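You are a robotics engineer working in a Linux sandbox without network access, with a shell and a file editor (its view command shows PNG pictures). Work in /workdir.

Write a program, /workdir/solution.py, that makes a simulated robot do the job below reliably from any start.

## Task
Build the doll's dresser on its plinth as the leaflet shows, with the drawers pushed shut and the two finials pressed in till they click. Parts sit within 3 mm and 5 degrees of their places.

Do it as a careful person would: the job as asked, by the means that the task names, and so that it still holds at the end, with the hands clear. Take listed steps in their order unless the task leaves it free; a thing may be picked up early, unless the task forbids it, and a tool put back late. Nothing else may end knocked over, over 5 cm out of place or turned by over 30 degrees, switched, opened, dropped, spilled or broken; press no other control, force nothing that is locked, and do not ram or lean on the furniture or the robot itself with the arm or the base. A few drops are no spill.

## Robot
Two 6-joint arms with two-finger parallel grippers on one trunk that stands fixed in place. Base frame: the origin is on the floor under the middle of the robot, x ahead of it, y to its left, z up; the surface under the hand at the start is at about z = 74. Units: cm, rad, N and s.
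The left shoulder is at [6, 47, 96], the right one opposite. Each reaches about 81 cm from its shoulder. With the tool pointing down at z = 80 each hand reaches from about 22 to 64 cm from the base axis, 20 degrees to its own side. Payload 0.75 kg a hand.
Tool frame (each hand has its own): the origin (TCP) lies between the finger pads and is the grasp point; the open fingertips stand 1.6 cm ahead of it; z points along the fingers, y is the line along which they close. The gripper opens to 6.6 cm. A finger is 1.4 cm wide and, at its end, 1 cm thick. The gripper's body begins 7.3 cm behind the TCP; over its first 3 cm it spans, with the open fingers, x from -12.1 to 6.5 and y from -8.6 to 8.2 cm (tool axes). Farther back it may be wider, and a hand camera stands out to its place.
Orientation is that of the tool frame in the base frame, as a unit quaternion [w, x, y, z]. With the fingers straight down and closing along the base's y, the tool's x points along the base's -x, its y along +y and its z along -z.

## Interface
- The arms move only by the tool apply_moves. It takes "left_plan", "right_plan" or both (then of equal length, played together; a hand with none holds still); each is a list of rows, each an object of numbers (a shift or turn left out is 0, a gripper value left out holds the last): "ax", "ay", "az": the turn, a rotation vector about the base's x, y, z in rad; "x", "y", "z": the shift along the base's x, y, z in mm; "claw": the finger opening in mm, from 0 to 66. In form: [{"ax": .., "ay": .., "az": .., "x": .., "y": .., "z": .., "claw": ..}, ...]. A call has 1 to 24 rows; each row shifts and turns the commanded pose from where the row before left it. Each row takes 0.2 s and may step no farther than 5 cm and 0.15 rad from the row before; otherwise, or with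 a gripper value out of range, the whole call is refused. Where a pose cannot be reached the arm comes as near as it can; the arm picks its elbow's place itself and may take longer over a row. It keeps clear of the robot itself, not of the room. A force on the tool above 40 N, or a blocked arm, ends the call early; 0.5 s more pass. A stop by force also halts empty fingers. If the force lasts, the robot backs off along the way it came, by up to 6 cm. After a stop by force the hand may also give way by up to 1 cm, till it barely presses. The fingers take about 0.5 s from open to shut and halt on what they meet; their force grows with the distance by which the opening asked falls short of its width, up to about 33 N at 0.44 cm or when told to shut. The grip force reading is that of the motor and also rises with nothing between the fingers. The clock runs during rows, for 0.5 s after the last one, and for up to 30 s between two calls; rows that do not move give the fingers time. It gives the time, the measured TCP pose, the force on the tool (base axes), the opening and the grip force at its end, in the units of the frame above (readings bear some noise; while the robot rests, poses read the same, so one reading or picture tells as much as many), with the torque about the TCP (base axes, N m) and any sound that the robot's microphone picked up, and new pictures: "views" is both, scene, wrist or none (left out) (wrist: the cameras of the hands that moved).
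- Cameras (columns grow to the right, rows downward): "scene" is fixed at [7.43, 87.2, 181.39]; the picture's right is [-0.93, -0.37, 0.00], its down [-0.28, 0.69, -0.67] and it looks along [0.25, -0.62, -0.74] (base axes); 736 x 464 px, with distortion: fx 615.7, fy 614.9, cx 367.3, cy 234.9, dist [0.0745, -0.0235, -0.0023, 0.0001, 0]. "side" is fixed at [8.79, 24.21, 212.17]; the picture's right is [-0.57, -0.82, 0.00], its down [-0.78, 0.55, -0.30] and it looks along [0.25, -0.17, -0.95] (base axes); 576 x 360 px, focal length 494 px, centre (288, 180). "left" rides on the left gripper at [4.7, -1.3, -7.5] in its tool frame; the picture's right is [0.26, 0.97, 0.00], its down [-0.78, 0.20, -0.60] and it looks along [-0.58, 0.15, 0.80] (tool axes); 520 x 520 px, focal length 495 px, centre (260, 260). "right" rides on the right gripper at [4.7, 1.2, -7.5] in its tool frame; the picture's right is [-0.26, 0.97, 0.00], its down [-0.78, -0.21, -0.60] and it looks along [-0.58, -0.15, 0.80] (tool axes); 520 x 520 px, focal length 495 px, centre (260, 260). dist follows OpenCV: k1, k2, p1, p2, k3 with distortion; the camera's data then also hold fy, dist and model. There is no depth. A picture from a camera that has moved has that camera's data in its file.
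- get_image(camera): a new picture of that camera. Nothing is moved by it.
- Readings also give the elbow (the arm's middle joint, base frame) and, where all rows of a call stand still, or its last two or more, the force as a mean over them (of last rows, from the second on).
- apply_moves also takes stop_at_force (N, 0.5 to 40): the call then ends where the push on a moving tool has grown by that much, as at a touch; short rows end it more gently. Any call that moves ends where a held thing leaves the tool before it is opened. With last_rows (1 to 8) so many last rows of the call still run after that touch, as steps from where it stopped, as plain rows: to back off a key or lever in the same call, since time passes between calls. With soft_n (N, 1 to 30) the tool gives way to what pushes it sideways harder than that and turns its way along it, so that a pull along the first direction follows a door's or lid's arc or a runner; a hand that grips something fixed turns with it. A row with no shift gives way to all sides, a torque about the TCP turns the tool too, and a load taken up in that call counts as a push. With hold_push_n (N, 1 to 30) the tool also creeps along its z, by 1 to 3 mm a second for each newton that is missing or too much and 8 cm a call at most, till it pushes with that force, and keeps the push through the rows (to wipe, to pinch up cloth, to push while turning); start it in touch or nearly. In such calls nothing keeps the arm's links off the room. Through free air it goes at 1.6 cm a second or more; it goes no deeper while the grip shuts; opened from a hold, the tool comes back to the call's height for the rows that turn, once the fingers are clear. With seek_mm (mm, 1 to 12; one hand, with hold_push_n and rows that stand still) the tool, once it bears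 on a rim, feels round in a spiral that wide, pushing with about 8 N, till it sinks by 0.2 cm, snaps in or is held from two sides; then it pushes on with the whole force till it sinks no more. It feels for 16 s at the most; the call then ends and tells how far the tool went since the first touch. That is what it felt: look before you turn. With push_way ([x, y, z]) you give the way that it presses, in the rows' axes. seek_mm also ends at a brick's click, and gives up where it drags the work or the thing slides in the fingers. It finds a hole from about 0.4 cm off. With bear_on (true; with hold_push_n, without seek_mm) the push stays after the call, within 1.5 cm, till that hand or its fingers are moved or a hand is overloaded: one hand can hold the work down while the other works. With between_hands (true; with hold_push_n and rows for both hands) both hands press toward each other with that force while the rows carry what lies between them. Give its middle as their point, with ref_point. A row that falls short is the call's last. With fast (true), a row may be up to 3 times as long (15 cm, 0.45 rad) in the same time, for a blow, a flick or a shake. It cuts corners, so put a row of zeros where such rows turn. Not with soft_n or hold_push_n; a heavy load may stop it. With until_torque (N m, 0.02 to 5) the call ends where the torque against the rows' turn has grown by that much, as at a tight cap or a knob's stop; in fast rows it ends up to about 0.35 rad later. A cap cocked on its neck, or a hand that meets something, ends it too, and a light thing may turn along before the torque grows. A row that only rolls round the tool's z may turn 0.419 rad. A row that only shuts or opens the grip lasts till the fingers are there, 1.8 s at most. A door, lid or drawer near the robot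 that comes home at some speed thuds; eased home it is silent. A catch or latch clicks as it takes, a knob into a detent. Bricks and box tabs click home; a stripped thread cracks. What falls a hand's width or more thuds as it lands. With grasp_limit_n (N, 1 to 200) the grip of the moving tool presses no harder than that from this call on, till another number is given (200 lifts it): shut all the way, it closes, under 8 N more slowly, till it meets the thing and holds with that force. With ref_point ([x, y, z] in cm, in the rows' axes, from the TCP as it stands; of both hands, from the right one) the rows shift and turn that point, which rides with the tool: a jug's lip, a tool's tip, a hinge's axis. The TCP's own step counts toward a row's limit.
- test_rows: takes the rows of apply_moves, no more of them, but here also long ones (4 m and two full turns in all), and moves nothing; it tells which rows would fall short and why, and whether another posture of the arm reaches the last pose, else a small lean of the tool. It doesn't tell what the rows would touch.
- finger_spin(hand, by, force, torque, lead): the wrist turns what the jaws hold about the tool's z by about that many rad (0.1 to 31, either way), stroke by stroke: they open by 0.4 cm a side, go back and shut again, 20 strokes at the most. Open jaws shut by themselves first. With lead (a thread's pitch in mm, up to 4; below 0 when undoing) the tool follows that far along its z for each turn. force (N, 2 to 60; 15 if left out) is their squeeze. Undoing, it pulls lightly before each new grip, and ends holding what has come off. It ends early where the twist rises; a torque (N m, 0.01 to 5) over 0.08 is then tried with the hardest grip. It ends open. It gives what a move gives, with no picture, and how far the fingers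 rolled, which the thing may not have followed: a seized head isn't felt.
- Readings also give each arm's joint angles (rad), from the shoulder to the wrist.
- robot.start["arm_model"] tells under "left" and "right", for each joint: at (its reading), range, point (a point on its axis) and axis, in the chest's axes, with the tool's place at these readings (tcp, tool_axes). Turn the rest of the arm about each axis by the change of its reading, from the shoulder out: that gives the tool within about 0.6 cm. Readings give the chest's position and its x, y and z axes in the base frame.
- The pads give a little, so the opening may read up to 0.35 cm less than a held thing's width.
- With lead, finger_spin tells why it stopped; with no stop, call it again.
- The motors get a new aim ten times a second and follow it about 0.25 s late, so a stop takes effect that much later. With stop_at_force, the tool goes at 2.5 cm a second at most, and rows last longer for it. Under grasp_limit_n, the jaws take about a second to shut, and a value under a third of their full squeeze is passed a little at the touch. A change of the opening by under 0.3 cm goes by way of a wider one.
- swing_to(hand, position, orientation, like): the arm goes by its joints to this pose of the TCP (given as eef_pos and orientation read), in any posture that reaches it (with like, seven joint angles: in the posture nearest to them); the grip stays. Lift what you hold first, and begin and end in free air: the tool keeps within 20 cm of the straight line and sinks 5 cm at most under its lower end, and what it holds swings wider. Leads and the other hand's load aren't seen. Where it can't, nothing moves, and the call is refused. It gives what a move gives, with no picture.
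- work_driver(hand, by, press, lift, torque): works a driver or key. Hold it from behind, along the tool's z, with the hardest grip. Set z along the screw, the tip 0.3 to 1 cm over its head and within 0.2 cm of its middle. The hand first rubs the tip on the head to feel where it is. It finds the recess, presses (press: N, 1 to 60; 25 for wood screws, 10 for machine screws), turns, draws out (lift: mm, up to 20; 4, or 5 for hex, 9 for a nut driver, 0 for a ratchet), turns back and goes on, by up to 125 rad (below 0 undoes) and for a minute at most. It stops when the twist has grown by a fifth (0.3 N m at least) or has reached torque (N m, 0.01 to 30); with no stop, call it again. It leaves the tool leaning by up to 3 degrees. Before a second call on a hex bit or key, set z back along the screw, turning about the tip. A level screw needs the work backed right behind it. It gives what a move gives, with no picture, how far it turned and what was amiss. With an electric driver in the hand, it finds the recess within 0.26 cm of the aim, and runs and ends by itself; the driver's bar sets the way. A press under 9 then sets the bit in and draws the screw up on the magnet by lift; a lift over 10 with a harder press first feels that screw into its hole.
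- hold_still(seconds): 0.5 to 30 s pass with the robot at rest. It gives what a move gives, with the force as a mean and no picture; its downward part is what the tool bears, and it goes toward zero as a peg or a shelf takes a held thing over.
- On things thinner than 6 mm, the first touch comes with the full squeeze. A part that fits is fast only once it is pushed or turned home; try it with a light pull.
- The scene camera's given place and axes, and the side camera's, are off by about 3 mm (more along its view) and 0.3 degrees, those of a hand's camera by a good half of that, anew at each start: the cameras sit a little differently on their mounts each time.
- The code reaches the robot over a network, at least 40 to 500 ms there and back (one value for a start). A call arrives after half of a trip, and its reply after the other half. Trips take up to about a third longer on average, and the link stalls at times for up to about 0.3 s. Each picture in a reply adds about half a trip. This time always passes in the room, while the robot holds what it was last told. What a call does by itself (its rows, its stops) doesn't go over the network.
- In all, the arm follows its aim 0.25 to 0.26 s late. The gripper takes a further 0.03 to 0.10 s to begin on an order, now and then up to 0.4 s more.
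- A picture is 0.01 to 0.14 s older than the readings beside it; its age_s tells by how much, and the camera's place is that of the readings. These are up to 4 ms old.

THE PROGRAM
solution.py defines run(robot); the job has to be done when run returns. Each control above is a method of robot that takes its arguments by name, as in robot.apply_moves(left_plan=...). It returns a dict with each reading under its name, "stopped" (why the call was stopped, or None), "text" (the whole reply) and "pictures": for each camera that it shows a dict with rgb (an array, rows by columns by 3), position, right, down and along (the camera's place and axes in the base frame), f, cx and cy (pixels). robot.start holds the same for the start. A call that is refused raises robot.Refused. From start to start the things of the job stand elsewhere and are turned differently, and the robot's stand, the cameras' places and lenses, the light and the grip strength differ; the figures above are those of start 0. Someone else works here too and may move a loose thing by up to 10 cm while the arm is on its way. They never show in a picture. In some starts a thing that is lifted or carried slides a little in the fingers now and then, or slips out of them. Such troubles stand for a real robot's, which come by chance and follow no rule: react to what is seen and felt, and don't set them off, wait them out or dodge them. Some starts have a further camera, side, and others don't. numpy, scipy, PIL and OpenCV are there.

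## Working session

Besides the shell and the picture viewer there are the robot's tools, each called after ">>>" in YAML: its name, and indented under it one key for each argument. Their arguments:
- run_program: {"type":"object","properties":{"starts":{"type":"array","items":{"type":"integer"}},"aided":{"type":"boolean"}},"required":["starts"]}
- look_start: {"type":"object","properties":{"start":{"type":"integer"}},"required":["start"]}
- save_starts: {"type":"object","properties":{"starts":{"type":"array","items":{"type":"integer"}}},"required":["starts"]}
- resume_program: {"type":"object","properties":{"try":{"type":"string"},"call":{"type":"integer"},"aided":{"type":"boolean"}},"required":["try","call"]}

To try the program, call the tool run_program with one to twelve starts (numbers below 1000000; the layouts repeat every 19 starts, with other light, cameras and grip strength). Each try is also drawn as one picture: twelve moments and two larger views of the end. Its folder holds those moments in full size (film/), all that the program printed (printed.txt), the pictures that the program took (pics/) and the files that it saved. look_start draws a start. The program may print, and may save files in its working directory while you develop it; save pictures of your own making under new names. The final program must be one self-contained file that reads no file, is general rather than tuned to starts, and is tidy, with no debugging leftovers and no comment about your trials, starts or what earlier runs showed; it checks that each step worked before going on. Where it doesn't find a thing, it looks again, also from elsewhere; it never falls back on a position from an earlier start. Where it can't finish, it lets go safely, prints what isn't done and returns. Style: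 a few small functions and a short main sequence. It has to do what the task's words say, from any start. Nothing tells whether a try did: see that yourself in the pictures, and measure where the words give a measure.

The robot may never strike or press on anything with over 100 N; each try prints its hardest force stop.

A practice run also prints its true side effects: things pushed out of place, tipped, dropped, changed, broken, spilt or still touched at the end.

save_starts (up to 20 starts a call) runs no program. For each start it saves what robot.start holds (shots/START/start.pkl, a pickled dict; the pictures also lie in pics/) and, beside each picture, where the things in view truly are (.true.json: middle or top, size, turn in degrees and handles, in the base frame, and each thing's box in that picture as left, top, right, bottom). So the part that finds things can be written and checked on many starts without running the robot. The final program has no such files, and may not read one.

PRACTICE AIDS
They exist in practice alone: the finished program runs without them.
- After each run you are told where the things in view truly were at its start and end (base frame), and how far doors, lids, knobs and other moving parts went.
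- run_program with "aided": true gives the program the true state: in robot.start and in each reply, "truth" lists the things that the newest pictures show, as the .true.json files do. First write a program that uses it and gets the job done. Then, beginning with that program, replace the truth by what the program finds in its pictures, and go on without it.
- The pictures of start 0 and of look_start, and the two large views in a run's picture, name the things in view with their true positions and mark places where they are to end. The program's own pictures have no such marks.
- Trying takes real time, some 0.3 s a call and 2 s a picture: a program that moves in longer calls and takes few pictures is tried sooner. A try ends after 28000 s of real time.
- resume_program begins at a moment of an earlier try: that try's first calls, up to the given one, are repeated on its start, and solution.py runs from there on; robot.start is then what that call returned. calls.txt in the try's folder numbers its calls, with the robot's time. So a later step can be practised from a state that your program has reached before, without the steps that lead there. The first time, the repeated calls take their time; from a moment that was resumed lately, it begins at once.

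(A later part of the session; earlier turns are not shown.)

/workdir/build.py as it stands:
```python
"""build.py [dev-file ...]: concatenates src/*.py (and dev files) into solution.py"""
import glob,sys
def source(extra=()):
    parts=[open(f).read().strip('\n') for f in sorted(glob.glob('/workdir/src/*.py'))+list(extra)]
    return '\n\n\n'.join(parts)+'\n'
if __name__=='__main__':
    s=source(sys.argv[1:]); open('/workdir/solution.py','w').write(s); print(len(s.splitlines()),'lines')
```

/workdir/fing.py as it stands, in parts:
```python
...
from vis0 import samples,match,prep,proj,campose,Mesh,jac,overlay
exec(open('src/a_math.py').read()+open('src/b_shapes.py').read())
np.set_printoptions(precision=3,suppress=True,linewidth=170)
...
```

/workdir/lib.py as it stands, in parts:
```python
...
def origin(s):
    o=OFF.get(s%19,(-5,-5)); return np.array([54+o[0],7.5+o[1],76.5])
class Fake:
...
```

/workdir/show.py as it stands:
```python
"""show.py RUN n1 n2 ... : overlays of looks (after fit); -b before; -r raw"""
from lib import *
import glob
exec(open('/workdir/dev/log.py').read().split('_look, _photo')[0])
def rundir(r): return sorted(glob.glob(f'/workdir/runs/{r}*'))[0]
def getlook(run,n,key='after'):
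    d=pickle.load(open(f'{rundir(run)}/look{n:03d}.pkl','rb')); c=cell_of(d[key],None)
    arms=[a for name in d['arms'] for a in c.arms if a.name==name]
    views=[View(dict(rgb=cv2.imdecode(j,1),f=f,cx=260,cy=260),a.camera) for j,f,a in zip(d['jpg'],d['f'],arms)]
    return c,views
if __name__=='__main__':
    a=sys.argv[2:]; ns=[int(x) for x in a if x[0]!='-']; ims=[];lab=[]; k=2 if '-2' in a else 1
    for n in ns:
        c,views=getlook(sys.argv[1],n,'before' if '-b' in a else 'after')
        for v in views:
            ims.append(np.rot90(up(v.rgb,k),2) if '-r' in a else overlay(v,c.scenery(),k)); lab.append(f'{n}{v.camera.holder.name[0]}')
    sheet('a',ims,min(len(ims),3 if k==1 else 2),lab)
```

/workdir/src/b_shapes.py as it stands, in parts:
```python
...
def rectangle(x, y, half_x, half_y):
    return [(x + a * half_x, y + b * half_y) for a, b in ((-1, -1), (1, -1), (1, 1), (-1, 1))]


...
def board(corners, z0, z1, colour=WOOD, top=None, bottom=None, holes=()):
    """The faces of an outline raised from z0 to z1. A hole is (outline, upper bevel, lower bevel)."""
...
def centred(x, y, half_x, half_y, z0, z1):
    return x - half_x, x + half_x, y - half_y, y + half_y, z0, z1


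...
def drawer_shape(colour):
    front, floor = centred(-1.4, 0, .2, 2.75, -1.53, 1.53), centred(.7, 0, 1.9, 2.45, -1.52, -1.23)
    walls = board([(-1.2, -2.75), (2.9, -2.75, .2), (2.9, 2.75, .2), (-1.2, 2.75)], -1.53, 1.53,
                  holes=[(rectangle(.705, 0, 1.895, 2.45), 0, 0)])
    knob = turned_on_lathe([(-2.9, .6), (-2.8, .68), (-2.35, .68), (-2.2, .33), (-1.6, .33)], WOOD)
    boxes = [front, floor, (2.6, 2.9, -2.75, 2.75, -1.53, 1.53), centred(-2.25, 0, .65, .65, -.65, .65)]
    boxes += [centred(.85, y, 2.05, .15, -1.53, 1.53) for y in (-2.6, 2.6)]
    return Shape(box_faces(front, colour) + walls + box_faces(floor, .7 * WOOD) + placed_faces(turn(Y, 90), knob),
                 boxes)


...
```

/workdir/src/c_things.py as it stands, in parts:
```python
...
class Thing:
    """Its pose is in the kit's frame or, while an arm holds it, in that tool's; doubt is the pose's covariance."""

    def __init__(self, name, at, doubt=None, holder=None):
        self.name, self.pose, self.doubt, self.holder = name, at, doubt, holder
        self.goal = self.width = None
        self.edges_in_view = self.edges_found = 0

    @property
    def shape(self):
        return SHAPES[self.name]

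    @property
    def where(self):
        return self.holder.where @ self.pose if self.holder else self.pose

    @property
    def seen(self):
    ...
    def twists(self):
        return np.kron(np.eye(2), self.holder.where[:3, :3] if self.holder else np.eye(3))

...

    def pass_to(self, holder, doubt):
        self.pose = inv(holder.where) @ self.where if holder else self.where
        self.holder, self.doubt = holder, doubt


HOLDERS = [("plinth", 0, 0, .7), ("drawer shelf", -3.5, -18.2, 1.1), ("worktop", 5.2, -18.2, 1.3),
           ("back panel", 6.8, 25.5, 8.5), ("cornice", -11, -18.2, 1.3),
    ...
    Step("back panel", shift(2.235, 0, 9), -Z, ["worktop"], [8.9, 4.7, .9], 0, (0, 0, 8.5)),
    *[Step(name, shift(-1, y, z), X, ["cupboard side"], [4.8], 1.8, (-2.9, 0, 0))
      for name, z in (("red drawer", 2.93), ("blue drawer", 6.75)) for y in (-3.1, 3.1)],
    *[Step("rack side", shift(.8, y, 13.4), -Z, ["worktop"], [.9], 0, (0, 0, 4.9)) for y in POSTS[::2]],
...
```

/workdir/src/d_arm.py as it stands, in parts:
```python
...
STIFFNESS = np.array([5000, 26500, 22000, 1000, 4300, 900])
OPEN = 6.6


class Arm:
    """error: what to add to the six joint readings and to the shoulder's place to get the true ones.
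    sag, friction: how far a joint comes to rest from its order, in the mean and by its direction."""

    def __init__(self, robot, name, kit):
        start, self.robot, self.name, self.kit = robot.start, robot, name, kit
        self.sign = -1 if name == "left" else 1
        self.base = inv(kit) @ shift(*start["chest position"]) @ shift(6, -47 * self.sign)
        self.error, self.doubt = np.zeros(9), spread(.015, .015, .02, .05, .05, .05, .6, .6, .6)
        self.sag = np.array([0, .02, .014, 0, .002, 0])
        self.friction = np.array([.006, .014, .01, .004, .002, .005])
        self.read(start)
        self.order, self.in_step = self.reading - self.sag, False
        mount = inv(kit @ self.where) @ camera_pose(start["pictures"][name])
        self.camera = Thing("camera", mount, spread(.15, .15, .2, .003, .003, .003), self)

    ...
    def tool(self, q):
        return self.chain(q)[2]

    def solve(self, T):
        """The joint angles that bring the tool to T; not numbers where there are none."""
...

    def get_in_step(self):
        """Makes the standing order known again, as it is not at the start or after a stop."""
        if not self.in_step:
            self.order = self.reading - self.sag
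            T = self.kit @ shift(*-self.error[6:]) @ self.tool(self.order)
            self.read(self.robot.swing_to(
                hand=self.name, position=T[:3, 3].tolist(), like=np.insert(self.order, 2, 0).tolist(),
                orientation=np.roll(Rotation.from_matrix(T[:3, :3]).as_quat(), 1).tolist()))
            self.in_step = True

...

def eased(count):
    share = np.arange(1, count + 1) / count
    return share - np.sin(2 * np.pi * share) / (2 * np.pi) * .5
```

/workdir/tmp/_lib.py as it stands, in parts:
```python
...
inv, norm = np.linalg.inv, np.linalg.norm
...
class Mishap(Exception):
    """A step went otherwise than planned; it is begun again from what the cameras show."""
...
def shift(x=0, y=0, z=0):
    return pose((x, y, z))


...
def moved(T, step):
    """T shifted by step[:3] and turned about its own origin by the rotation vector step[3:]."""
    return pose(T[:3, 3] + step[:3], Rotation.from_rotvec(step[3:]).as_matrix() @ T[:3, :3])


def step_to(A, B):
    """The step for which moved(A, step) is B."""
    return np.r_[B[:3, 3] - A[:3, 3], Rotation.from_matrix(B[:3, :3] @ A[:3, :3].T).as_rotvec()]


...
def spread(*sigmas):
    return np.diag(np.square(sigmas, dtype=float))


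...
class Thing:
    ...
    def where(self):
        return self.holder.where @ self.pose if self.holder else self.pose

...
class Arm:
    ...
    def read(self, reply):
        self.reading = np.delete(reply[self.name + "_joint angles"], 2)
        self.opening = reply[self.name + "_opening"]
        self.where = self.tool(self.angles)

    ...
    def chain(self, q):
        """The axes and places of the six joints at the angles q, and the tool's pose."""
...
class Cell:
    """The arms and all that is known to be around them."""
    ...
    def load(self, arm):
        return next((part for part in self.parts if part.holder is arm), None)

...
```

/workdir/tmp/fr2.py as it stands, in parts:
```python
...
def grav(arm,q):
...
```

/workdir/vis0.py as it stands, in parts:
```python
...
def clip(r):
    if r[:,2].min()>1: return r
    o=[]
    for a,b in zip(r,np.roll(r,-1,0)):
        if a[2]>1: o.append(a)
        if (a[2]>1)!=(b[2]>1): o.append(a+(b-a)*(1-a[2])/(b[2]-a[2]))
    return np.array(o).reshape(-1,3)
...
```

```bash
cd /workdir && cat > tmp/fr3.py <<'EOF'
import sys; sys.path.insert(0,'/workdir')
from lib import *
s=2
D=pickle.load(open(f'runs/007_start{s}/fr.pkl','rb'))
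d=[x for x in D if x[0]=='right']
r0,o0,o,r=[np.array([x[k] for x in d]) for k in (1,2,3,4)]
n=np.array([x[5] for x in d])
for i in range(70):
    if i%7==0: print('q',r[i])
    print(n[i],' | '.join('%+3.0f %+3.0f %+3.0f'%((o-o0)[i,j]*1e3,(r-r0)[i,j]*1e3,(r-o)[i,j]*1e3) for j in range(6)), d[i][6], d[i][7])
EOF
python3 tmp/fr3.py
```

```text
q [ 0.81  0.42  1.68  0.09  0.47 -1.75]
4 -21 -16  +2 | -41 -12 +36 | +21  +7  -0 | -20  -4  +8 | +10  +5  +1 |  +1 -14  -6 [7.2, 8.2, -3.7] [0.12, -0.08, 0.01]
2 +15  +7  -7 | +38 +12 +10 | -30 -17 +13 |  -2  -7  +3 |  +4  +7  +4 |  +7 +12  -1 [-5.8, -6.6, 0.6] [0.04, -0.07, -0.06]
1 -15  -2  +6 | +13 +13 +10 | -17 -14 +16 | +12  +6  -3 |  +9  +8  +3 |  -9  -7  +1 [-7.3, -6.5, 1.0] [-0.07, 0.07, 0.02]
4 +14  +6  -2 | +12  +7  +5 | -17 -11 +22 |  +7 +10  -0 |  -7 -12  -2 | -10  -7  +4 [-4.8, -3.9, 1.9] [-0.13, 0.08, -0.04]
2  +6  +3  -5 | -46 -14 +37 | -23 -33 +11 | -12 -12  -1 | +11 +21  +7 | -17 -17  +4 [0.1, 0.4, -5.2] [0.08, -0.11, -0.07]
2 -18  -5  +8 |  -4  -7 +35 | -22 -21 +12 | -12 -19  -7 |  -1  -3  +6 | +15 +14  +3 [1.1, 2.0, -5.2] [-0.09, 0.09, 0.07]
1 +21  +7  -6 | -11 -11 +35 | +16  +0  -4 | -14  -6  +1 |  +9 +12  +9 | +11  +3  -5 [6.5, 7.6, -2.5] [0.05, -0.09, 0.05]
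q [ 0.92  0.3   1.63 -0.67  0.63  0.43]
1  +5  +5  -3 | -16 -14 +33 |  +5  +2  -0 |  -5 -11  -2 |  +7 +12  +8 |  +7  +9  +1 [7.5, 8.3, -1.2] [0.08, -0.01, 0.1]
1  +7  +4  -6 | -14 -12 +34 |  +6  +7  +1 | -14  -3  +9 | +21 +21  +9 | -21 -23  -1 [4.1, 5.8, -4.1] [0.14, 0.03, -0.03]
1  +1  +5  -2 | -13 -16 +32 | -29 -10 +19 | +23  +7  -7 |  +3  -1  +5 | -12  +0 +11 [1.2, 0.2, -4.3] [-0.12, -0.03, -0.06]
2 +13 +12  -4 | -17 -19 +30 | +31 +19  +7 | -16 -13  -4 | +12  +3  -4 |  +5  -2  +4 [7.4, 8.2, -0.2] [0.07, 0.01, 0.1]
2 -12  -3  +5 | -14 -14 +30 | -23 -11 +19 |  +7  +7  -4 | -13  -5  +3 | +16 +13  +1 [0.6, 1.5, -5.3] [-0.06, -0.04, -0.03]
4 +21 +12  -4 | +42 +18  +6 | +25 +11  +6 | +16 +21  +1 |  -9 -11  +2 | -22 -21  +2 [-1.5, -1.6, 2.3] [0.04, -0.07, 0.01]
2 -14  -2  +8 | +10 +17 +14 | -22 -19  +9 |  +6  +5  -0 | -11  -1 +12 | -12  -7  +7 [-6.1, -7.7, -0.6] [0.03, 0.16, -0.14]
q [ 1.16  0.53  1.7  -0.98  1.39 -1.91]
1 -17  -5  +8 | -36 -14 +31 | -39 -31  +6 |  -5  -6  +8 |  -7  -4  +2 |  -9 -10  +0 [1.0, 4.7, -5.0] [0.02, 0.0, -0.08]
2 +20  +8  -5 | +34  +7  +4 | -27 -23 +10 |  -0  +0  +8 |  +7  +4  -2 |  -7  -6  +1 [-2.0, -7.5, 3.0] [0.11, -0.09, 0.07]
2 -18  -8  +5 | +14 +16  +7 | +16  +5  -2 | +16  +7  -1 |  +8  +5  -4 |  +9  +2  -6 [0.1, 0.6, 3.0] [-0.1, -0.01, 0.09]
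4  -7  -7  +6 | -38 -13 +32 |  +9  +4  -6 | +13 +20  +6 | -20 -14  +1 | -20 -16  -2 [3.1, 9.4, -4.9] [-0.02, -0.14, -0.06]
2 +29 +22  -1 | -20 -21 +31 |  +6 +10  -2 | +25 +22  +3 | -13 -12  +2 | +19 +20  -2 [4.7, 9.2, -4.3] [-0.1, -0.05, 0.07]
4 +21 +16  -6 | +35 +11  +7 |  -1  +5  +4 |  -9  -5  +7 | +12  +7  -3 | -23 -23  -2 [-0.6, -3.9, 1.8] [0.2, 0.04, -0.03]
2  +4  +7  -3 | -38 -16 +29 | -25 -12 +17 | +14  +5  -2 | -10  -9  -2 |  +6  +5  -3 [1.5, 0.0, -5.1] [-0.14, -0.04, 0.02]
q [ 0.65  0.31  1.91 -0.92  0.63  1.97]
2 -12 -11  +5 | -15 -10 +35 |  +4  +0  -7 | +11  +1  +6 |  -6  -1  +7 | -12  +4  -7 [6.3, 6.2, -4.1] [-0.08, -0.02, -0.03]
4 +17  +7  -5 | +39 +15 +11 | -35 -21  +7 | +19 +21  +8 | +11  +5  +1 | -23 -18  -2 [-6.1, -6.2, 1.2] [0.04, -0.07, 0.04]
4 -20  -7  +9 | -41 -21 +31 | -28 -26  +9 | +21 +21  +8 |  -5  +2  +8 | +21 +14  -9 [1.5, 0.3, -6.1] [-0.1, -0.03, 0.18]
4  -7  -8  +8 | -16 -19 +28 | +10  +2  +2 |  -3  -1 +10 | +15  +8  +1 |  -2  +0  -6 [8.1, 6.8, -3.1] [0.11, 0.06, 0.02]
1 +19  +8  -3 | -19 -17 +29 | -34 -25 +11 | +24 +17  +3 |  +7 +14  +8 | -19 -10  +3 [0.6, -0.9, -5.8] [0.1, -0.12, 0.05]
4 +15 +11  -7 | -13 -14 +28 | +24 +14  +1 |  -4  +4 +11 |  +0  -3  +5 | +23  +8 -12 [8.0, 6.0, -1.9] [-0.08, 0.1, -0.04]
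4 -24 -14  +3 | +44 +21  +4 | +18 +18  +1 | +31 +34 +14 | +13  +7  -1 | -31 -31 -12 [-1.1, 1.0, 2.9] [0.09, -0.12, 0.02]
q [ 0.37  0.19  2.    0.89  0.42 -0.44]
2  -8  -8  +6 | -13 -14 +27 |  +2  +4  -1 | -10  +2  -6 |  +9 +12  +5 | +28  +9  -2 [8.0, 4.2, -3.6] [-0.05, -0.11, 0.0]
1 +13  +5  -2 | +34 +12  +5 | -32 -18 +13 |  +9  -5 -20 | +11  +5  -1 | -10  +8 +16 [-7.0, -3.8, -0.4] [-0.02, -0.11, -0.03]
2 -11  -4  +5 |  +7 +11  +9 | -16 -19 +10 | -30 -21 -10 |  +7 +12  +5 | +26 +20 +10 [-8.4, -3.0, 0.0] [0.02, -0.08, 0.01]
1 +14  +5  -4 | -36 -19 +26 | -24 -17 +16 | -19 -28 -19 | +12 +11  +3 | +20 +24 +13 [1.1, -1.0, -6.1] [0.0, -0.1, -0.02]
2 -15  -3  +8 | -25 -23 +28 | +19  +1  -2 |  -3  -2 -19 |  -3  -2  +4 | +29 +30 +14 [8.1, 4.1, -2.9] [-0.03, 0.02, 0.16]
4 +21  +9  -3 | +31  +9  +6 |  +1  +6  +3 | -11  -2 -10 |  +8  +4  +1 | +19 +14  +9 [-0.2, -1.3, 3.1] [-0.03, -0.05, 0.02]
2 +14 +15  -3 | -41 -18 +29 | -30 -23 +11 | -18 -31 -23 |  +6  +8  +3 | +25 +36 +20 [2.4, 0.6, -5.0] [-0.02, -0.02, -0.04]
q [ 0.87  0.19  1.83 -0.9   0.56  0.1 ]
4 -18  -7  +7 | -32  -9 +32 | -24 -26 +10 | +19 +25  +8 | -13  -5 +11 |  +8  +8  -5 [0.0, 1.4, -4.6] [-0.02, -0.02, -0.07]
2 +22 +12  -3 | -11 -14 +30 | +17  +7  +0 | +24 +14  -2 | +22 +12  +1 |  +5 +11  +0 [7.3, 8.0, -1.3] [-0.01, -0.05, 0.17]
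1 +10 +10  -2 | +40 +19  +8 | -32 -19 +13 | -17 -14  +1 | -13  -3 +11 | +18 +14  -3 [-4.3, -7.4, 1.4] [-0.06, 0.01, -0.03]
2  +9  +7  -4 | +13 +14  +9 | -33 -35 +11 |  +6  +7  +2 | +30 +24  +6 |  +5  +0  -8 [-5.5, -7.4, 0.7] [-0.01, -0.1, 0.17]
1 +16 +16  -4 | +25 +25  +9 | -31 -31 +11 | +18 +21  +5 | +17 +18  +7 | -30 -23  -1 [-5.4, -8.1, -1.1] [0.07, -0.08, 0.03]
2 -12  -5  +3 | -38 -18 +29 | -25 -25 +11 |  -2  +7 +14 | +17 +14  +4 | -15 -26 -13 [0.6, 0.5, -5.4] [0.11, -0.08, 0.03]
2 -11  -9  +5 | -12 -12 +29 | -22 -23 +10 |  +6  +3 +11 | +16 +22  +9 |  +2  +2 -12 [1.2, 1.0, -5.0] [0.1, 0.01, 0.03]
q [ 1.24  0.81  1.15 -1.15  1.57  1.95]
4 -14  -3  +5 | -26  -4 +37 |  +2  +1  -0 | +15  +9  +4 |  +8  +7  -0 | -23  -9  -3 [-0.1, 2.6, -4.2] [0.13, -0.12, 0.13]
1 +12  +0  -7 | -13 -10 +40 |  +6  +0  -6 | +14 +12  +2 |  +8  +7  -1 | +10  +0 -13 [5.5, 14.4, -3.0] [-0.04, -0.01, 0.2]
1  -0  +0  -7 |  -6  -5 +41 |  -4  +0  -2 |  +8 +14  +8 |  +4  +7  +2 |  -1  +2 -10 [2.3, 2.6, -4.3] [0.03, -0.11, 0.16]
2 -15  -5  +3 | +46 +12  +7 |  +5  +6  -1 | +13 +12  +7 |  +7  +2  -3 | -17 -11  -4 [-0.9, -0.2, 2.4] [0.03, -0.14, -0.01]
4 +16  +8  -5 | -34  +2 +43 |  +6  +0  -7 | +16 +11  +2 |  -1  +3  +1 |  +8  -1 -13 [4.5, 11.7, -4.2] [-0.15, -0.04, 0.05]
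1 -13  -1  +7 | +44 +14 +13 | -43 -30  +6 |  -6  +3 +11 |  +4  +2  -1 | -27 -16  -2 [-4.5, -12.3, 1.2] [0.14, 0.03, 0.01]
4 +20  +7  -7 | +17 +17 +13 | +12  +0  -6 |  -0  -1 +11 | -13 -11  +1 |  -8  -9  -3 [0.7, -2.3, 3.2] [0.01, -0.12, -0.07]
q [ 0.75  0.71  1.01 -0.05  1.42  0.05]
4  -5  -4  +6 | +46 +19 +12 | -25 -24  +9 |  +8  +9  -3 |  -1  +0  +7 | +11  +5  -4 [-10.1, -10.1, -1.8] [-0.02, -0.14, 0.14]
2 +29 +21  -2 | +24 +19  +7 | -22 -16 +15 | +11  +9  -5 |  +1  -7  -0 |  +7 +11  +0 [-9.5, -11.1, -1.4] [-0.08, 0.0, 0.12]
2 +10  +7  -5 | +14 +23 +16 | +19  -7 -11 |  +6 +10  -2 |  -9  +0  +9 | +13  +7  -5 [0.8, -0.5, 3.2] [-0.12, 0.01, 0.1]
1 -25 -14  +6 | +25 +26 +18 | -49 -40  -1 |  +4  +0  -6 |  +3  +5 +11 | -15  -4  +6 [-5.5, -4.8, -0.6] [-0.06, 0.05, -0.05]
2  -5  -5  +7 | -24  +0 +42 |  +5  -3  -9 | -11  -7  -2 |  +2  +2 +11 |  -3  -5  +4 [8.2, 9.2, -1.3] [0.09, 0.03, -0.09]
4 +14  +3  -4 |  -9  -4 +47 | -42 -37  -4 | +11 +11  -2 |  -1  +5 +17 | -12 -12  +4 [0.7, -0.1, -4.7] [-0.01, -0.16, -0.09]
2  +9  +7  -6 | +47 +14 +13 | -34 -23  +7 |  -9  -6  +1 | +22  +9  +4 | +13  +3  -6 [-11.4, -11.4, -1.8] [0.1, -0.02, 0.09]
q [ 0.97  0.44  1.94 -2.17  0.79  0.76]
1 +10  +7  -5 | -10 -14 +30 | -36 -21 +12 | +22 +16  +4 |  +1  -2  -5 |  +1  +6  -5 [1.2, -0.2, -6.7] [0.03, -0.11, -0.02]
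2 -19  -7  +7 | -25 -23 +32 | -17 -18 +11 | -11  -4 +11 | -25 -19  +1 | -25 -23  -3 [0.1, 1.1, -6.4] [0.14, 0.01, -0.12]
1 +31 +28  +3 | +39 +19 +13 | -29 -31  +9 |  +3  +7 +14 | -21 -19  +3 | -11 -16  -8 [-5.0, -6.1, 2.7] [-0.02, -0.02, -0.13]
1 -20 -18  +6 | +26 +30 +16 | +18  +8  -1 | +22  +9  +2 | +19 +23  +6 |  +6 +13  -1 [0.6, 1.5, 2.8] [-0.14, 0.04, 0.21]
2 +19 +12  -1 | +25 +21 +13 | -34 -26  +7 | -13  +0 +15 |  +0  -6  +0 | -12 -14  -3 [-3.9, -6.9, 2.6] [0.11, 0.13, -0.03]
4 -19 -14  +4 | -28  -6 +35 | -28 -26  +9 |  +4  -4  +7 | -12 -17  -5 | -15 -16  -3 [-0.5, 1.1, -5.9] [0.07, -0.1, -0.05]
2  -4  -1  +7 | +38 +11  +8 | -21 -14 +16 | -10 -12  +4 |  -3  +0  -2 |  +7  +7  -4 [-5.5, -5.2, 2.7] [-0.11, 0.07, 0.0]
q [ 0.97  0.24  1.93 -0.53  0.46 -0.54]
4 +17  +7  -5 | +38 +17  +7 |  +6  +7  +1 |  +9 +16  -4 |  +7  +4  +3 | +34 +22  +2 [1.3, -0.2, 3.6] [-0.06, 0.07, -0.02]
2 -26 -12  +8 | +23 +28 +12 | -41 -33  +9 |  +8  +5  -7 | +21 +26  +8 |  -6  -2  +6 [-5.8, -6.2, 0.5] [0.05, -0.07, 0.1]
4 +21  +8  -5 | -31 -12 +31 | +14  +5  -0 |  +5  +5  -8 | +17 +14  +4 | -10  -7  +9 [5.0, 6.7, -4.4] [0.11, -0.03, 0.0]
1  +8  +9  -5 | -13 -10 +34 |  +1  +0  -1 | -15  -7  +0 |  -1  +0  +6 | +19  +7  -3 [6.0, 6.7, -2.3] [0.07, 0.0, 0.04]
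4 -22 -10  +7 |  -9 -14 +29 | -36 -25 +10 | -22 -19  +3 | +20 +22  +7 | +19 +18  -4 [1.7, 3.5, -4.4] [-0.08, 0.03, 0.0]
2  -6  -4  +9 | -17 -16 +30 | +10  +0  -0 |  -7 -10  +0 |  +1  +0  +6 |  +7  +9  -2 [4.5, 6.6, -3.0] [-0.02, 0.03, -0.06]
2 +18  +5  -4 | +37 +12  +5 | +10 +14  +4 |  -8 -16  -8 |  -3  -8  +1 |  -7  +3  +8 [1.1, 0.4, 3.7] [-0.09, 0.06, -0.03]
```

```bash
cd /workdir && cat > tmp/fr4.py <<'EOF'
import sys; sys.path.insert(0,'/workdir')
from lib import *
exec(open('tmp/fr2.py').read().split('for s in')[0])
def jac(arm,q):
    axes,places,T=arm.chain(q)
    return np.concatenate([np.cross(axes,T[:,None,:3,3]-places),axes],2).transpose(0,2,1)
for s in (1,2,3):
    D=pickle.load(open(f'runs/007_start{s}/fr.pkl','rb'))
    c=Cell(Fake(load(s)),shift(*origin(s)))
    for arm in c.arms:
        d=[x for x in D if x[0]==arm.name]
        r0,o0,o,r=[np.array([x[k] for x in d]) for k in (1,2,3,4)]
        G=grav(arm,r)@np.array([1,1,1,.1]); J=jac(arm,o); Ji=inv(J)
        e=(r-o)*1000; mv=(r-r0)*1000; sg=np.sign(mv); ok=abs(mv)>2
        N=len(d)
        def design(extra):
            cols=[]
            for j in range(6):
                E=np.zeros((N,6)); E[:,j]=sg[:,j]; cols.append(E)
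            for j in (1,2,3,4):
                E=np.zeros((N,6)); E[:,j]=G[:,j]; cols.append(E)
            for j in (1,):
                E=np.zeros((N,6)); E[:,j]=(G[:,j]-10)*sg[:,j]; cols.append(E)
            if 'c' in extra:
                for k in range(6): cols.append(Ji[:,:,k]*(100 if k<3 else 1))
            if 'j' in extra:
                for j in range(6):
                    E=np.zeros((N,6)); E[:,j]=1; cols.append(E)
            return np.stack(cols,-1)
        print(s,arm.name)
        for ex in ('','j','c'):
            A=design(ex); x=np.linalg.lstsq(A[ok],e[ok],rcond=None)[0]; rr=np.where(ok,e-A@x,np.nan)
            cart=(J@np.nan_to_num(rr)[...,None])[...,0]
            print('  ',ex or ' ',x.round(1),'sd',np.nanstd(rr,0),'cart',cart.std(0)*[.01,.01,.01,1,1,1])
        # within-posture
        w=rr.reshape(16,7,6); w=w-np.nanmean(w,1,keepdims=True); print('   within',np.nanstd(w,(0,1))*1.08)
        if s==3: print(np.corrcoef(np.nan_to_num(w.reshape(-1,6)).T).round(2).tolist())
EOF
python3 tmp/fr4.py 2>&1 | grep -v Warn
```

```text
1 left
     [ -4.  -11.3  -5.1  -1.1  -1.   -1.9   2.1   0.4   8.6   7.4  -0.6] sd [2.6 3.  6.3 3.7 4.1 4.9] cart [1.1 1.  1.7 3.9 3.8 3.4]
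   j [ -4.  -11.3  -5.   -1.1  -0.7  -3.1   2.1  -0.2   8.1  10.1  -0.6  -0.6   0.1   3.5   0.3   2.8  -3.6] sd [2.6 3.  6.3 3.7 3.9 4.7] cart [1.  1.  1.7 3.7 3.5 3.1]
   c [ -4.  -11.3  -5.3  -1.3  -0.6  -3.2   1.8   1.8   6.3   3.4  -0.8   1.1  -0.8   0.6   0.1   0.2   0.3] sd [2.3 3.  5.4 3.4 3.6 4.3] cart [0.9 0.9 1.4 3.5 3.  3. ]
   within [2.3 2.4 4.4 3.3 3.4 4.1]
1 right
     [ -6.1 -11.6  -8.1  -1.5   0.1  -1.6   1.9   1.9   4.    1.6  -0.7] sd [1.8 2.1 3.9 4.2 4.1 4.3] cart [0.7 0.7 1.  3.1 2.8 3. ]
   j [ -6.1 -11.6  -8.2  -1.6  -0.3  -1.6   2.    1.2   4.8   0.5  -0.7  -0.4  -1.4   4.   -0.5  -1.7   0.2] sd [1.8 2.1 3.9 4.2 4.  4.3] cart [0.7 0.7 1.  2.8 2.6 3. ]
   c [ -6.  -11.5  -8.   -1.6  -0.1  -1.7   1.6   2.1   5.6   1.8  -0.8   0.2   0.3  -1.2  -1.6   0.5   0.4] sd [1.8 2.2 3.7 4.2 3.9 4.4] cart [0.7 0.7 1.  3.  2.6 3.1]
   within [1.8 1.9 3.4 4.1 3.7 4.3]
2 left
     [ -5.3 -11.1  -7.3  -0.9   1.   -1.4   1.6   2.5   2.9   2.   -1. ] sd [1.9 2.6 5.5 3.6 4.3 5.1] cart [0.8 0.9 1.4 4.6 3.  3.2]
   j [ -5.3 -11.1  -7.3  -0.9   0.2  -1.6   1.7   0.8  -1.1  -0.9  -1.   -0.4  -0.3  10.4   2.4  -2.7   1.3] sd [1.9 2.6 5.4 3.4 4.1 5.1] cart [0.8 0.9 1.4 4.5 2.8 3.2]
   c [ -5.3 -11.   -7.4  -0.9   0.4  -1.7   1.9   2.1   2.6   4.6  -0.9   0.    0.6   0.7  -2.7  -0.7   2. ] sd [1.9 2.5 5.  3.4 4.2 4.7] cart [0.8 0.9 1.3 4.2 2.7 3.1]
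   within [1.6 2.3 4.  3.2 3.5 4. ]
2 right
     [ -4.8 -11.2  -3.6   0.2   1.2  -0.7   2.    0.7   8.3   6.1   0. ] sd [1.9 5.1 7.3 6.2 4.8 6.4] cart [1.1 1.  2.4 5.6 4.7 3.5]
   j [ -4.9 -11.2  -3.7  -0.1   0.2  -0.7   2.5  -0.8  14.2   5.   -0.1   0.8  -5.1   9.2  -3.2   2.8  -1. ] sd [1.9 5.  7.3 6.  4.6 6.4] cart [1.1 1.  2.5 5.7 5.  3.7]
   c [ -4.9 -11.1  -4.   -0.2  -0.1  -1.6   1.7   1.9   7.8   2.5  -0.2   0.7   0.7   0.1  -2.5  -0.3   0.6] sd [2.  5.  6.  5.4 4.8 5.4] cart [1.  0.9 2.2 5.2 4.3 3. ]
   within [1.8 5.  5.7 4.3 3.9 4.2]
3 left
     [ -3.9 -10.9  -6.1   0.4  -1.3  -2.5   1.5   1.8   8.2   3.1  -1. ] sd [2.1 2.7 3.6 5.2 3.5 5.2] cart [0.9 0.8 0.9 3.4 3.  3.2]
   j [ -4.1 -10.8  -6.1   0.4  -1.1  -2.8   2.    1.3   6.6   4.7  -1.    2.   -4.8   2.8   0.8   2.   -1.1] sd [2.1 2.6 3.6 5.2 3.4 5.2] cart [0.9 0.7 0.9 3.3 2.9 3.1]
   c [ -4.2 -10.8  -6.2  -0.2  -1.   -3.4   1.8   1.6   4.1   2.7  -1.   -1.   -0.2   0.8   0.5   0.7   0.5] sd [2.  2.5 3.6 4.2 3.5 4.2] cart [0.8 0.7 0.9 3.1 2.7 2.7]
   within [1.4 2.  3.4 3.8 2.9 3.8]
[[1.0, 0.01, 0.04, -0.2, 0.08, 0.36], [0.01, 1.0, -0.72, 0.12, 0.52, -0.06], [0.04, -0.72, 1.0, -0.33, -0.55, 0.32], [-0.2, 0.12, -0.33, 1.0, 0.12, -0.44], [0.08, 0.52, -0.55, 0.12, 1.0, -0.02], [0.36, -0.06, 0.32, -0.44, -0.02, 1.0]]
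3 right
     [ -5.6 -11.   -6.   -1.5  -0.2  -2.3   1.9   1.1   6.9   6.4  -0.8] sd [1.3 2.6 5.  4.2 3.6 4.6] cart [0.6 0.8 1.3 3.5 2.9 2.9]
   j [ -5.7 -10.5  -6.   -1.5  -0.2  -2.3   1.4   1.8   7.3   6.9  -1.    0.8   6.5  -4.4  -0.3   1.   -0.3] sd [1.3 2.5 5.  4.2 3.6 4.6] cart [0.6 0.8 1.3 3.5 2.9 2.9]
   c [ -5.8 -11.4  -6.1  -1.7  -0.3  -2.6   2.1   1.    7.7   6.1  -0.7  -0.4  -0.1   1.5   0.3  -1.4   0.3] sd [1.3 2.7 5.  3.9 3.5 4.2] cart [0.7 0.7 1.3 3.4 2.9 2.8]
   within [1.2 2.1 4.3 3.6 3.3 3.7]
[[1.0, 0.2, -0.01, -0.1, 0.23, 0.21], [0.2, 1.0, -0.54, -0.14, 0.59, -0.05], [-0.01, -0.54, 1.0, -0.0, -0.6, 0.2], [-0.1, -0.14, -0.0, 1.0, -0.09, -0.44], [0.23, 0.59, -0.6, -0.09, 1.0, 0.0], [0.21, -0.05, 0.2, -0.44, 0.0, 1.0]]
```

```bash
cd /workdir && python3 show.py 006 10 11 -2
```

```text
(no output)
```

View /workdir/tmp/a.png

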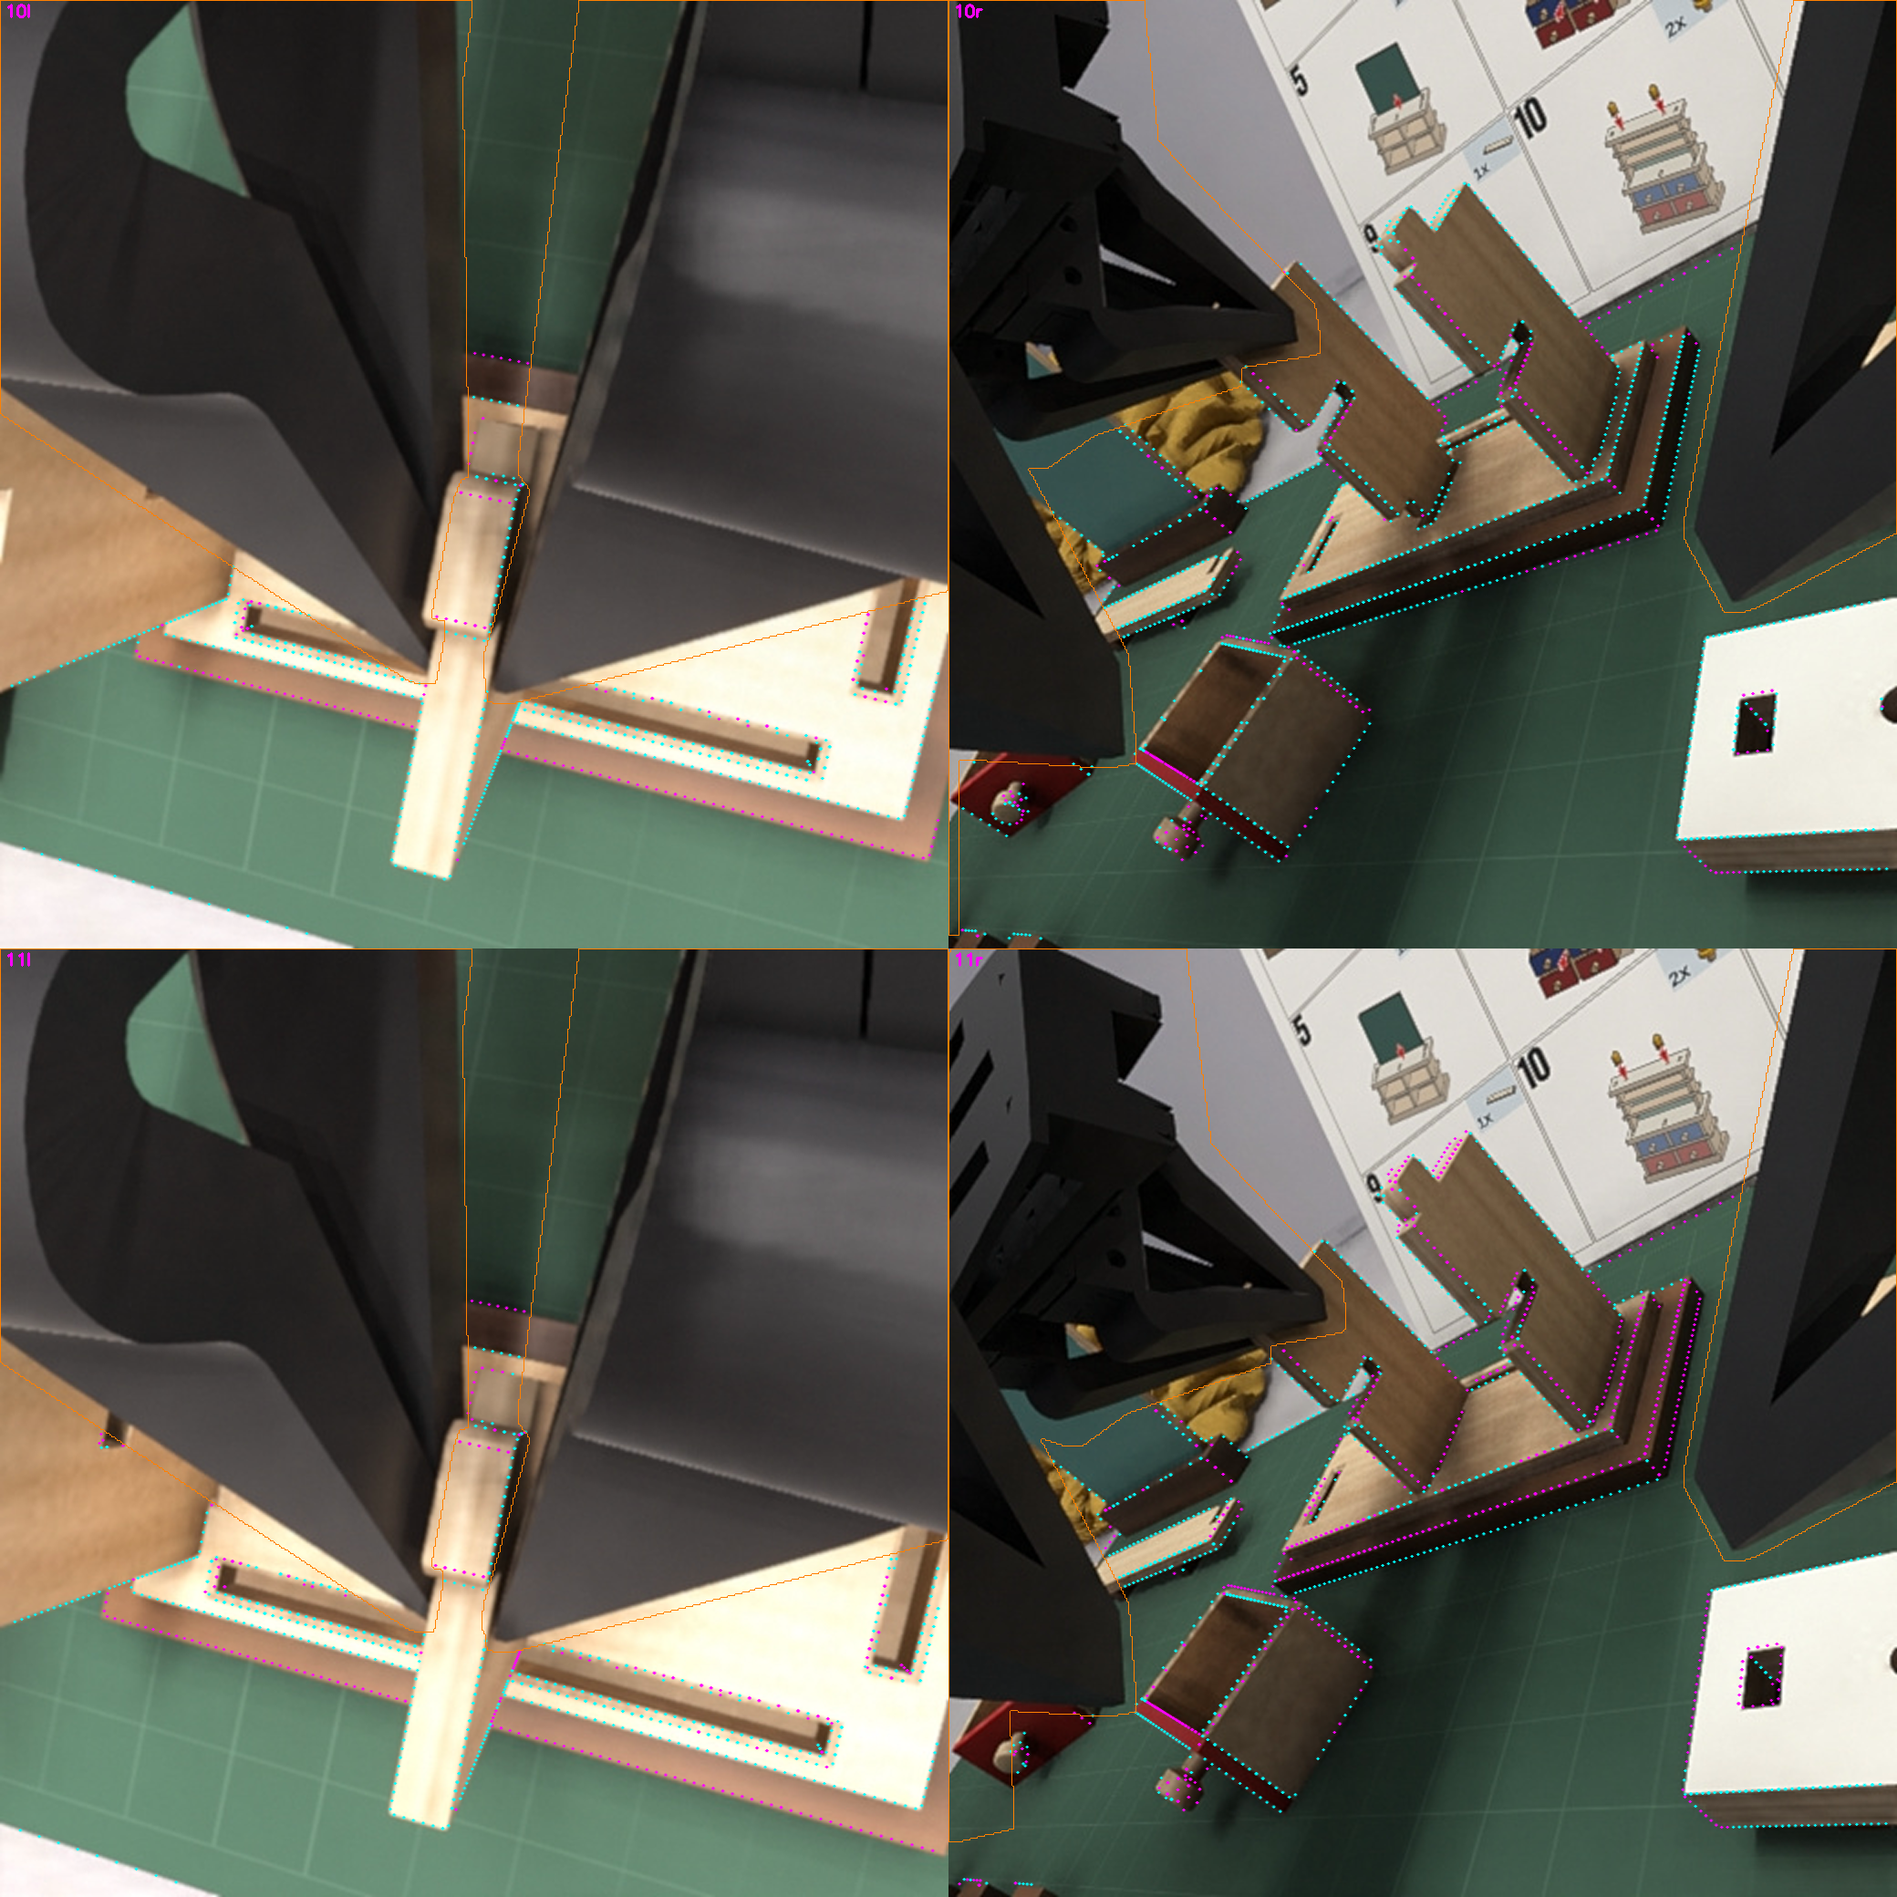

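```bash
cd /workdir && git init -q 2>/dev/null; git add src dev lib.py show.py build.py 2>/dev/null; git -c user.name=me -c user.email=a@b commit -qm "core" 2>/dev/null
python3 - <<'EOF'
import re
def sub(f,a,b,n=1):
    s=open(f).read(); assert a in s,(f,a); open(f,'w').write(s.replace(a,b,n))
f='src/d_arm.py'
sub(f,'''OPEN = 6.6
''','''SAG_BY_LEVER = np.array([0, 1.82, 1.6, 6, 4.5, 0]) * 1e-4
FRICTION = np.array([5.2, 3.4, 3.5, 1.5, 1, 3.2]) * 1e-3
OPEN = 6.6
''')
sub(f,'''    """error: what to add to the six joint readings and to the shoulder's place to get the true ones.
    sag, friction: how far a joint comes to rest from its order, in the mean and by its direction."""
''','''    """error: what to add to the six joint readings and to the shoulder's place to get the true ones.
    order: the joint angles last asked for, from which the soft joints rest off by sag and friction."""
''')
sub(f,'''        self.sag = np.array([0, .02, .014, 0, .002, 0])
        self.friction = np.array([.006, .014, .01, .004, .002, .005])
        self.read(start)
        self.order, self.in_step = self.reading - self.sag, False
''','''        self.order = None
        self.read(start)
''')
s=open(f).read()
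a=s.index('    def get_in_step'); b=s.index('def eased')
s=s[:a]+'''    def sag(self, q):
        """How far the arm's weight turns each joint from its order."""
        axes, places, T = self.chain(q)
        hand = T[..., None, :3, :] @ (-.8, 0, -10, 1) - places
        forearm, upper_arm = [(places[..., [j], :] - places) * (np.arange(6) < j)[:, None] for j in (3, 2)]
        return SAG_BY_LEVER * (np.cross(1.1 * hand + forearm + upper_arm, -Z) * axes).sum(-1)

    def at_ease(self):
        """The order under which the joints stay where they are and push nowhere."""
        return self.reading - self.sag(self.angles)

    def get_in_step(self):
        """Makes the standing order known again, as it is not at the start or after a stop."""
        if self.order is None:
            order = self.at_ease()
            T = self.kit @ shift(*-self.error[6:]) @ self.tool(order)
            self.read(self.robot.swing_to(
                hand=self.name, position=T[:3, 3].tolist(), like=np.insert(order, 2, 0).tolist(),
                orientation=np.roll(Rotation.from_matrix(T[:3, :3]).as_quat(), 1).tolist()))
            self.order = order

    def rows(self, orders):
        """The rows of apply_moves that lead from the standing order through these."""
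        poses, rows = self.kit @ self.tool(np.vstack([self.order, orders])), []
        for A, B in zip(poses, poses[1:]):
            step = step_to(A, B)
            count = int(max(norm(step[:3]) / 4.9, norm(step[3:]) / .145)) + 1
            row = step * (10, 10, 10, 1, 1, 1) / count
            rows += [dict(zip(("x", "y", "z", "ax", "ay", "az"), row.tolist()))] * count
        return rows

    def send(self, orders, opening=None, wait=1):
        self.get_in_step()
        rows = self.rows(orders) + [{"x": 0}] * wait
        rows = [row if opening is None else dict(row, claw=10 * opening) for row in rows]
        for part in np.array_split(rows, (len(rows) + 23) // 24):
            before, self.order = self.reading, None
            reply = self.robot.apply_moves(**{self.name + "_plan": list(part)})
            self.read(reply)
            self.doubt = self.doubt + DRIFT * norm((self.reading - before) * (1, 1, 1, .5, .5, .5))
            if reply["stopped"] or "out of reach" in reply["text"]:
                raise Mishap(f"the {self.name} arm stopped: {reply['stopped'] or 'out of reach'}")
        self.order = orders[-1]
        return reply

    def follow(self, path, force=0 * Z, opening=None):
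        """Moves through true joint angles, a row each, leading each joint by its friction; ends pushing with force."""
        path, rows = np.vstack([self.angles, path]), np.arange(len(path))
        heading = np.clip((path[np.minimum(rows + 3, rows[-1] + 1)] - path[np.maximum(rows - 4, 0)]) / .0025, -1, 1)
        sag = self.sag(path[1:])
        push = (rows[:, None] + 1) / len(rows) * (force @ self.twists()[:3, :6]) / STIFFNESS
        return self.send(path[1:] - self.error[:6] - sag + (FRICTION + .4 * abs(sag)) * heading + push, opening)

    def go(self, T, opening=None, pace=.8, force=0 * Z):
        """Moves straight to T, in rows of about pace."""
        step = step_to(self.where, T)
        count = int(max(norm(step[:3]), 12 * norm(step[3:])) / pace) + 2
        path = self.solve(np.array([moved(self.where, step * share) for share in eased(count)]))
        if not (abs(np.diff(np.vstack([self.angles, path]), axis=0)) < .5).all():
            raise Mishap(f"the {self.name} arm cannot go straight there")
        return self.follow(path, force, opening)

    def settle(self, T, within=.12, tries=3):
        """Goes to T, and again till the readings say that it is there."""
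        for _ in range(tries):
            if norm(step_to(self.where, T) * (1, 1, 1, 5, 5, 5)) > within:
                self.go(T, pace=.5)

    def grip(self, opening):
        self.send([self.at_ease()], opening, wait=4)


'''+s[b:]
s=s.replace('OPEN = 6.6\n','DRIFT = spread(.004, .006, .006, .012, .012, .012, .1, .1, .1)\nOPEN = 6.6\n')
open(f,'w').write(s)

f='src/c_things.py'
s=open(f).read()
a=s.index('SETTLED'); b=s.index('    @property\n    def shape')
s=s[:a]+'''IN_PLACE = spread(.07, .07, .05, .015, .015, .012)
IN_HOLDER = spread(.12, .12, .03, .02, .015, .02)
ON_MAT = spread(.5, .5, .04, .015, .015, .12)
LET_GO = spread(.2, .2, .2, .04, .04, .04)
GRIPPED = spread(.2, .06, .2, .02, .06, .02)


class Thing:
    """Its pose is in the kit's frame or, while an arm holds it, in that tool's.
    Before each look it is believed to be at home, with the covariance doubt."""

    def __init__(self, name, at, doubt=None, holder=None):
        self.name, self.goal, self.width = name, None, None
        self.edges_in_view = self.edges_found = 0
        self.expect(at, doubt, holder)

    def expect(self, at, doubt, holder=None):
        self.pose, self.home, self.doubt, self.holder = at, at, doubt, holder

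'''+s[b:]
a=s.index('    def pass_to'); b=s.index('HOLDERS =')
s=s[:a].rstrip()+'\n\n\n'+s[b:]
s=s.replace('''X, ["cupboard side"], [4.8], 1.8, (-2.9, 0, 0))
      for name, z in (("red drawer", 2.93), ("blue drawer", 6.75))''','''X, ["cupboard side"], [4.55], 1.8, (-2.9, 0, 0))
      for name, z in (("red drawer", 3), ("blue drawer", 6.8))''')
open(f,'w').write(s)

f='src/b_shapes.py'
sub(f,'''    front, floor = centred(-1.4, 0, .2, 2.75, -1.53, 1.53), centred(.7, 0, 1.9, 2.45, -1.52, -1.23)
    walls = board([(-1.2, -2.75), (2.9, -2.75, .2), (2.9, 2.75, .2), (-1.2, 2.75)], -1.53, 1.53,
                  holes=[(rectangle(.705, 0, 1.895, 2.45), 0, 0)])
''','''    front, floor = centred(-1.4, 0, .2, 2.75, -1.53, 1.53), centred(.7, 0, 1.9, 2.45, -1.5, -1.23)
    outline = [(-1.2, -2.75), (2.9, -2.75, .2), (2.9, 2.75, .2), (-1.2, 2.75)]
    walls = board(outline, -1.53, 1.53, holes=[(rectangle(.705, 0, 1.895, 2.45), 0, 0)])
    walls[-1] = board(outline, -1.53, 1.53)[-1]
''')
EOF
cat > tmp/t4.py <<'EOF'
import sys; sys.path.insert(0,'/workdir')
from lib import *
for s in (1,2,3):
    D=pickle.load(open(f'runs/007_start{s}/fr.pkl','rb'))
    c=Cell(Fake(load(s)),shift(*origin(s)))
    for arm in c.arms:
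        d=[x for x in D if x[0]==arm.name]
        r0,o0,o,r=[np.array([x[k] for x in d]) for k in (1,2,3,4)]
        sag=arm.sag(r); sg=np.sign(r-r0); ok=abs(r-r0)>.002
        rr=np.where(ok,(r-o-sag+(FRICTION+.4*abs(sag))*sg)*1000,np.nan)
        print(np.nanmean(rr,0),np.nanmean(rr*sg,0),np.nanstd(rr,0))
EOF
sed -i 's/SETTLED/IN_PLACE/g; s/ADRIFT/ON_MAT/g' src/f_cell.py; python3 tmp/t4.py
```

```text
[-0.64  2.24 -7.6   1.52  0.95 -3.62] [1.25 0.09 4.93 1.88 1.19 1.27] [2.87 3.08 6.73 4.13 4.98 4.73]
[-0.35 -0.    1.44 -0.76 -1.43 -0.07] [-0.87 -0.74 -0.72  0.64  1.53  1.56] [2.04 2.26 4.03 4.16 4.49 4.62]
[-0.38 -2.54  5.26 -0.49 -1.89  1.43] [-0.09 -0.96  0.19  1.42  2.62  1.76] [1.91 2.76 5.48 4.16 5.01 5.33]
[ 0.81  1.91 -6.63 -0.53  3.55 -1.09] [0.39 0.61 5.54 2.77 3.01 2.51] [1.9  5.36 8.28 7.04 4.99 6.84]
[ 2.09 -3.7   0.66  1.94  1.86 -1.19] [ 1.26 -0.72  0.96  3.26  0.15  0.7 ] [2.36 2.63 3.75 5.91 3.47 5.19]
[ 0.78  0.23 -3.38  0.46  0.77 -0.28] [-0.45 -0.44  1.86  1.34  1.33  0.86] [1.38 2.62 5.22 4.46 3.9  4.64]
```

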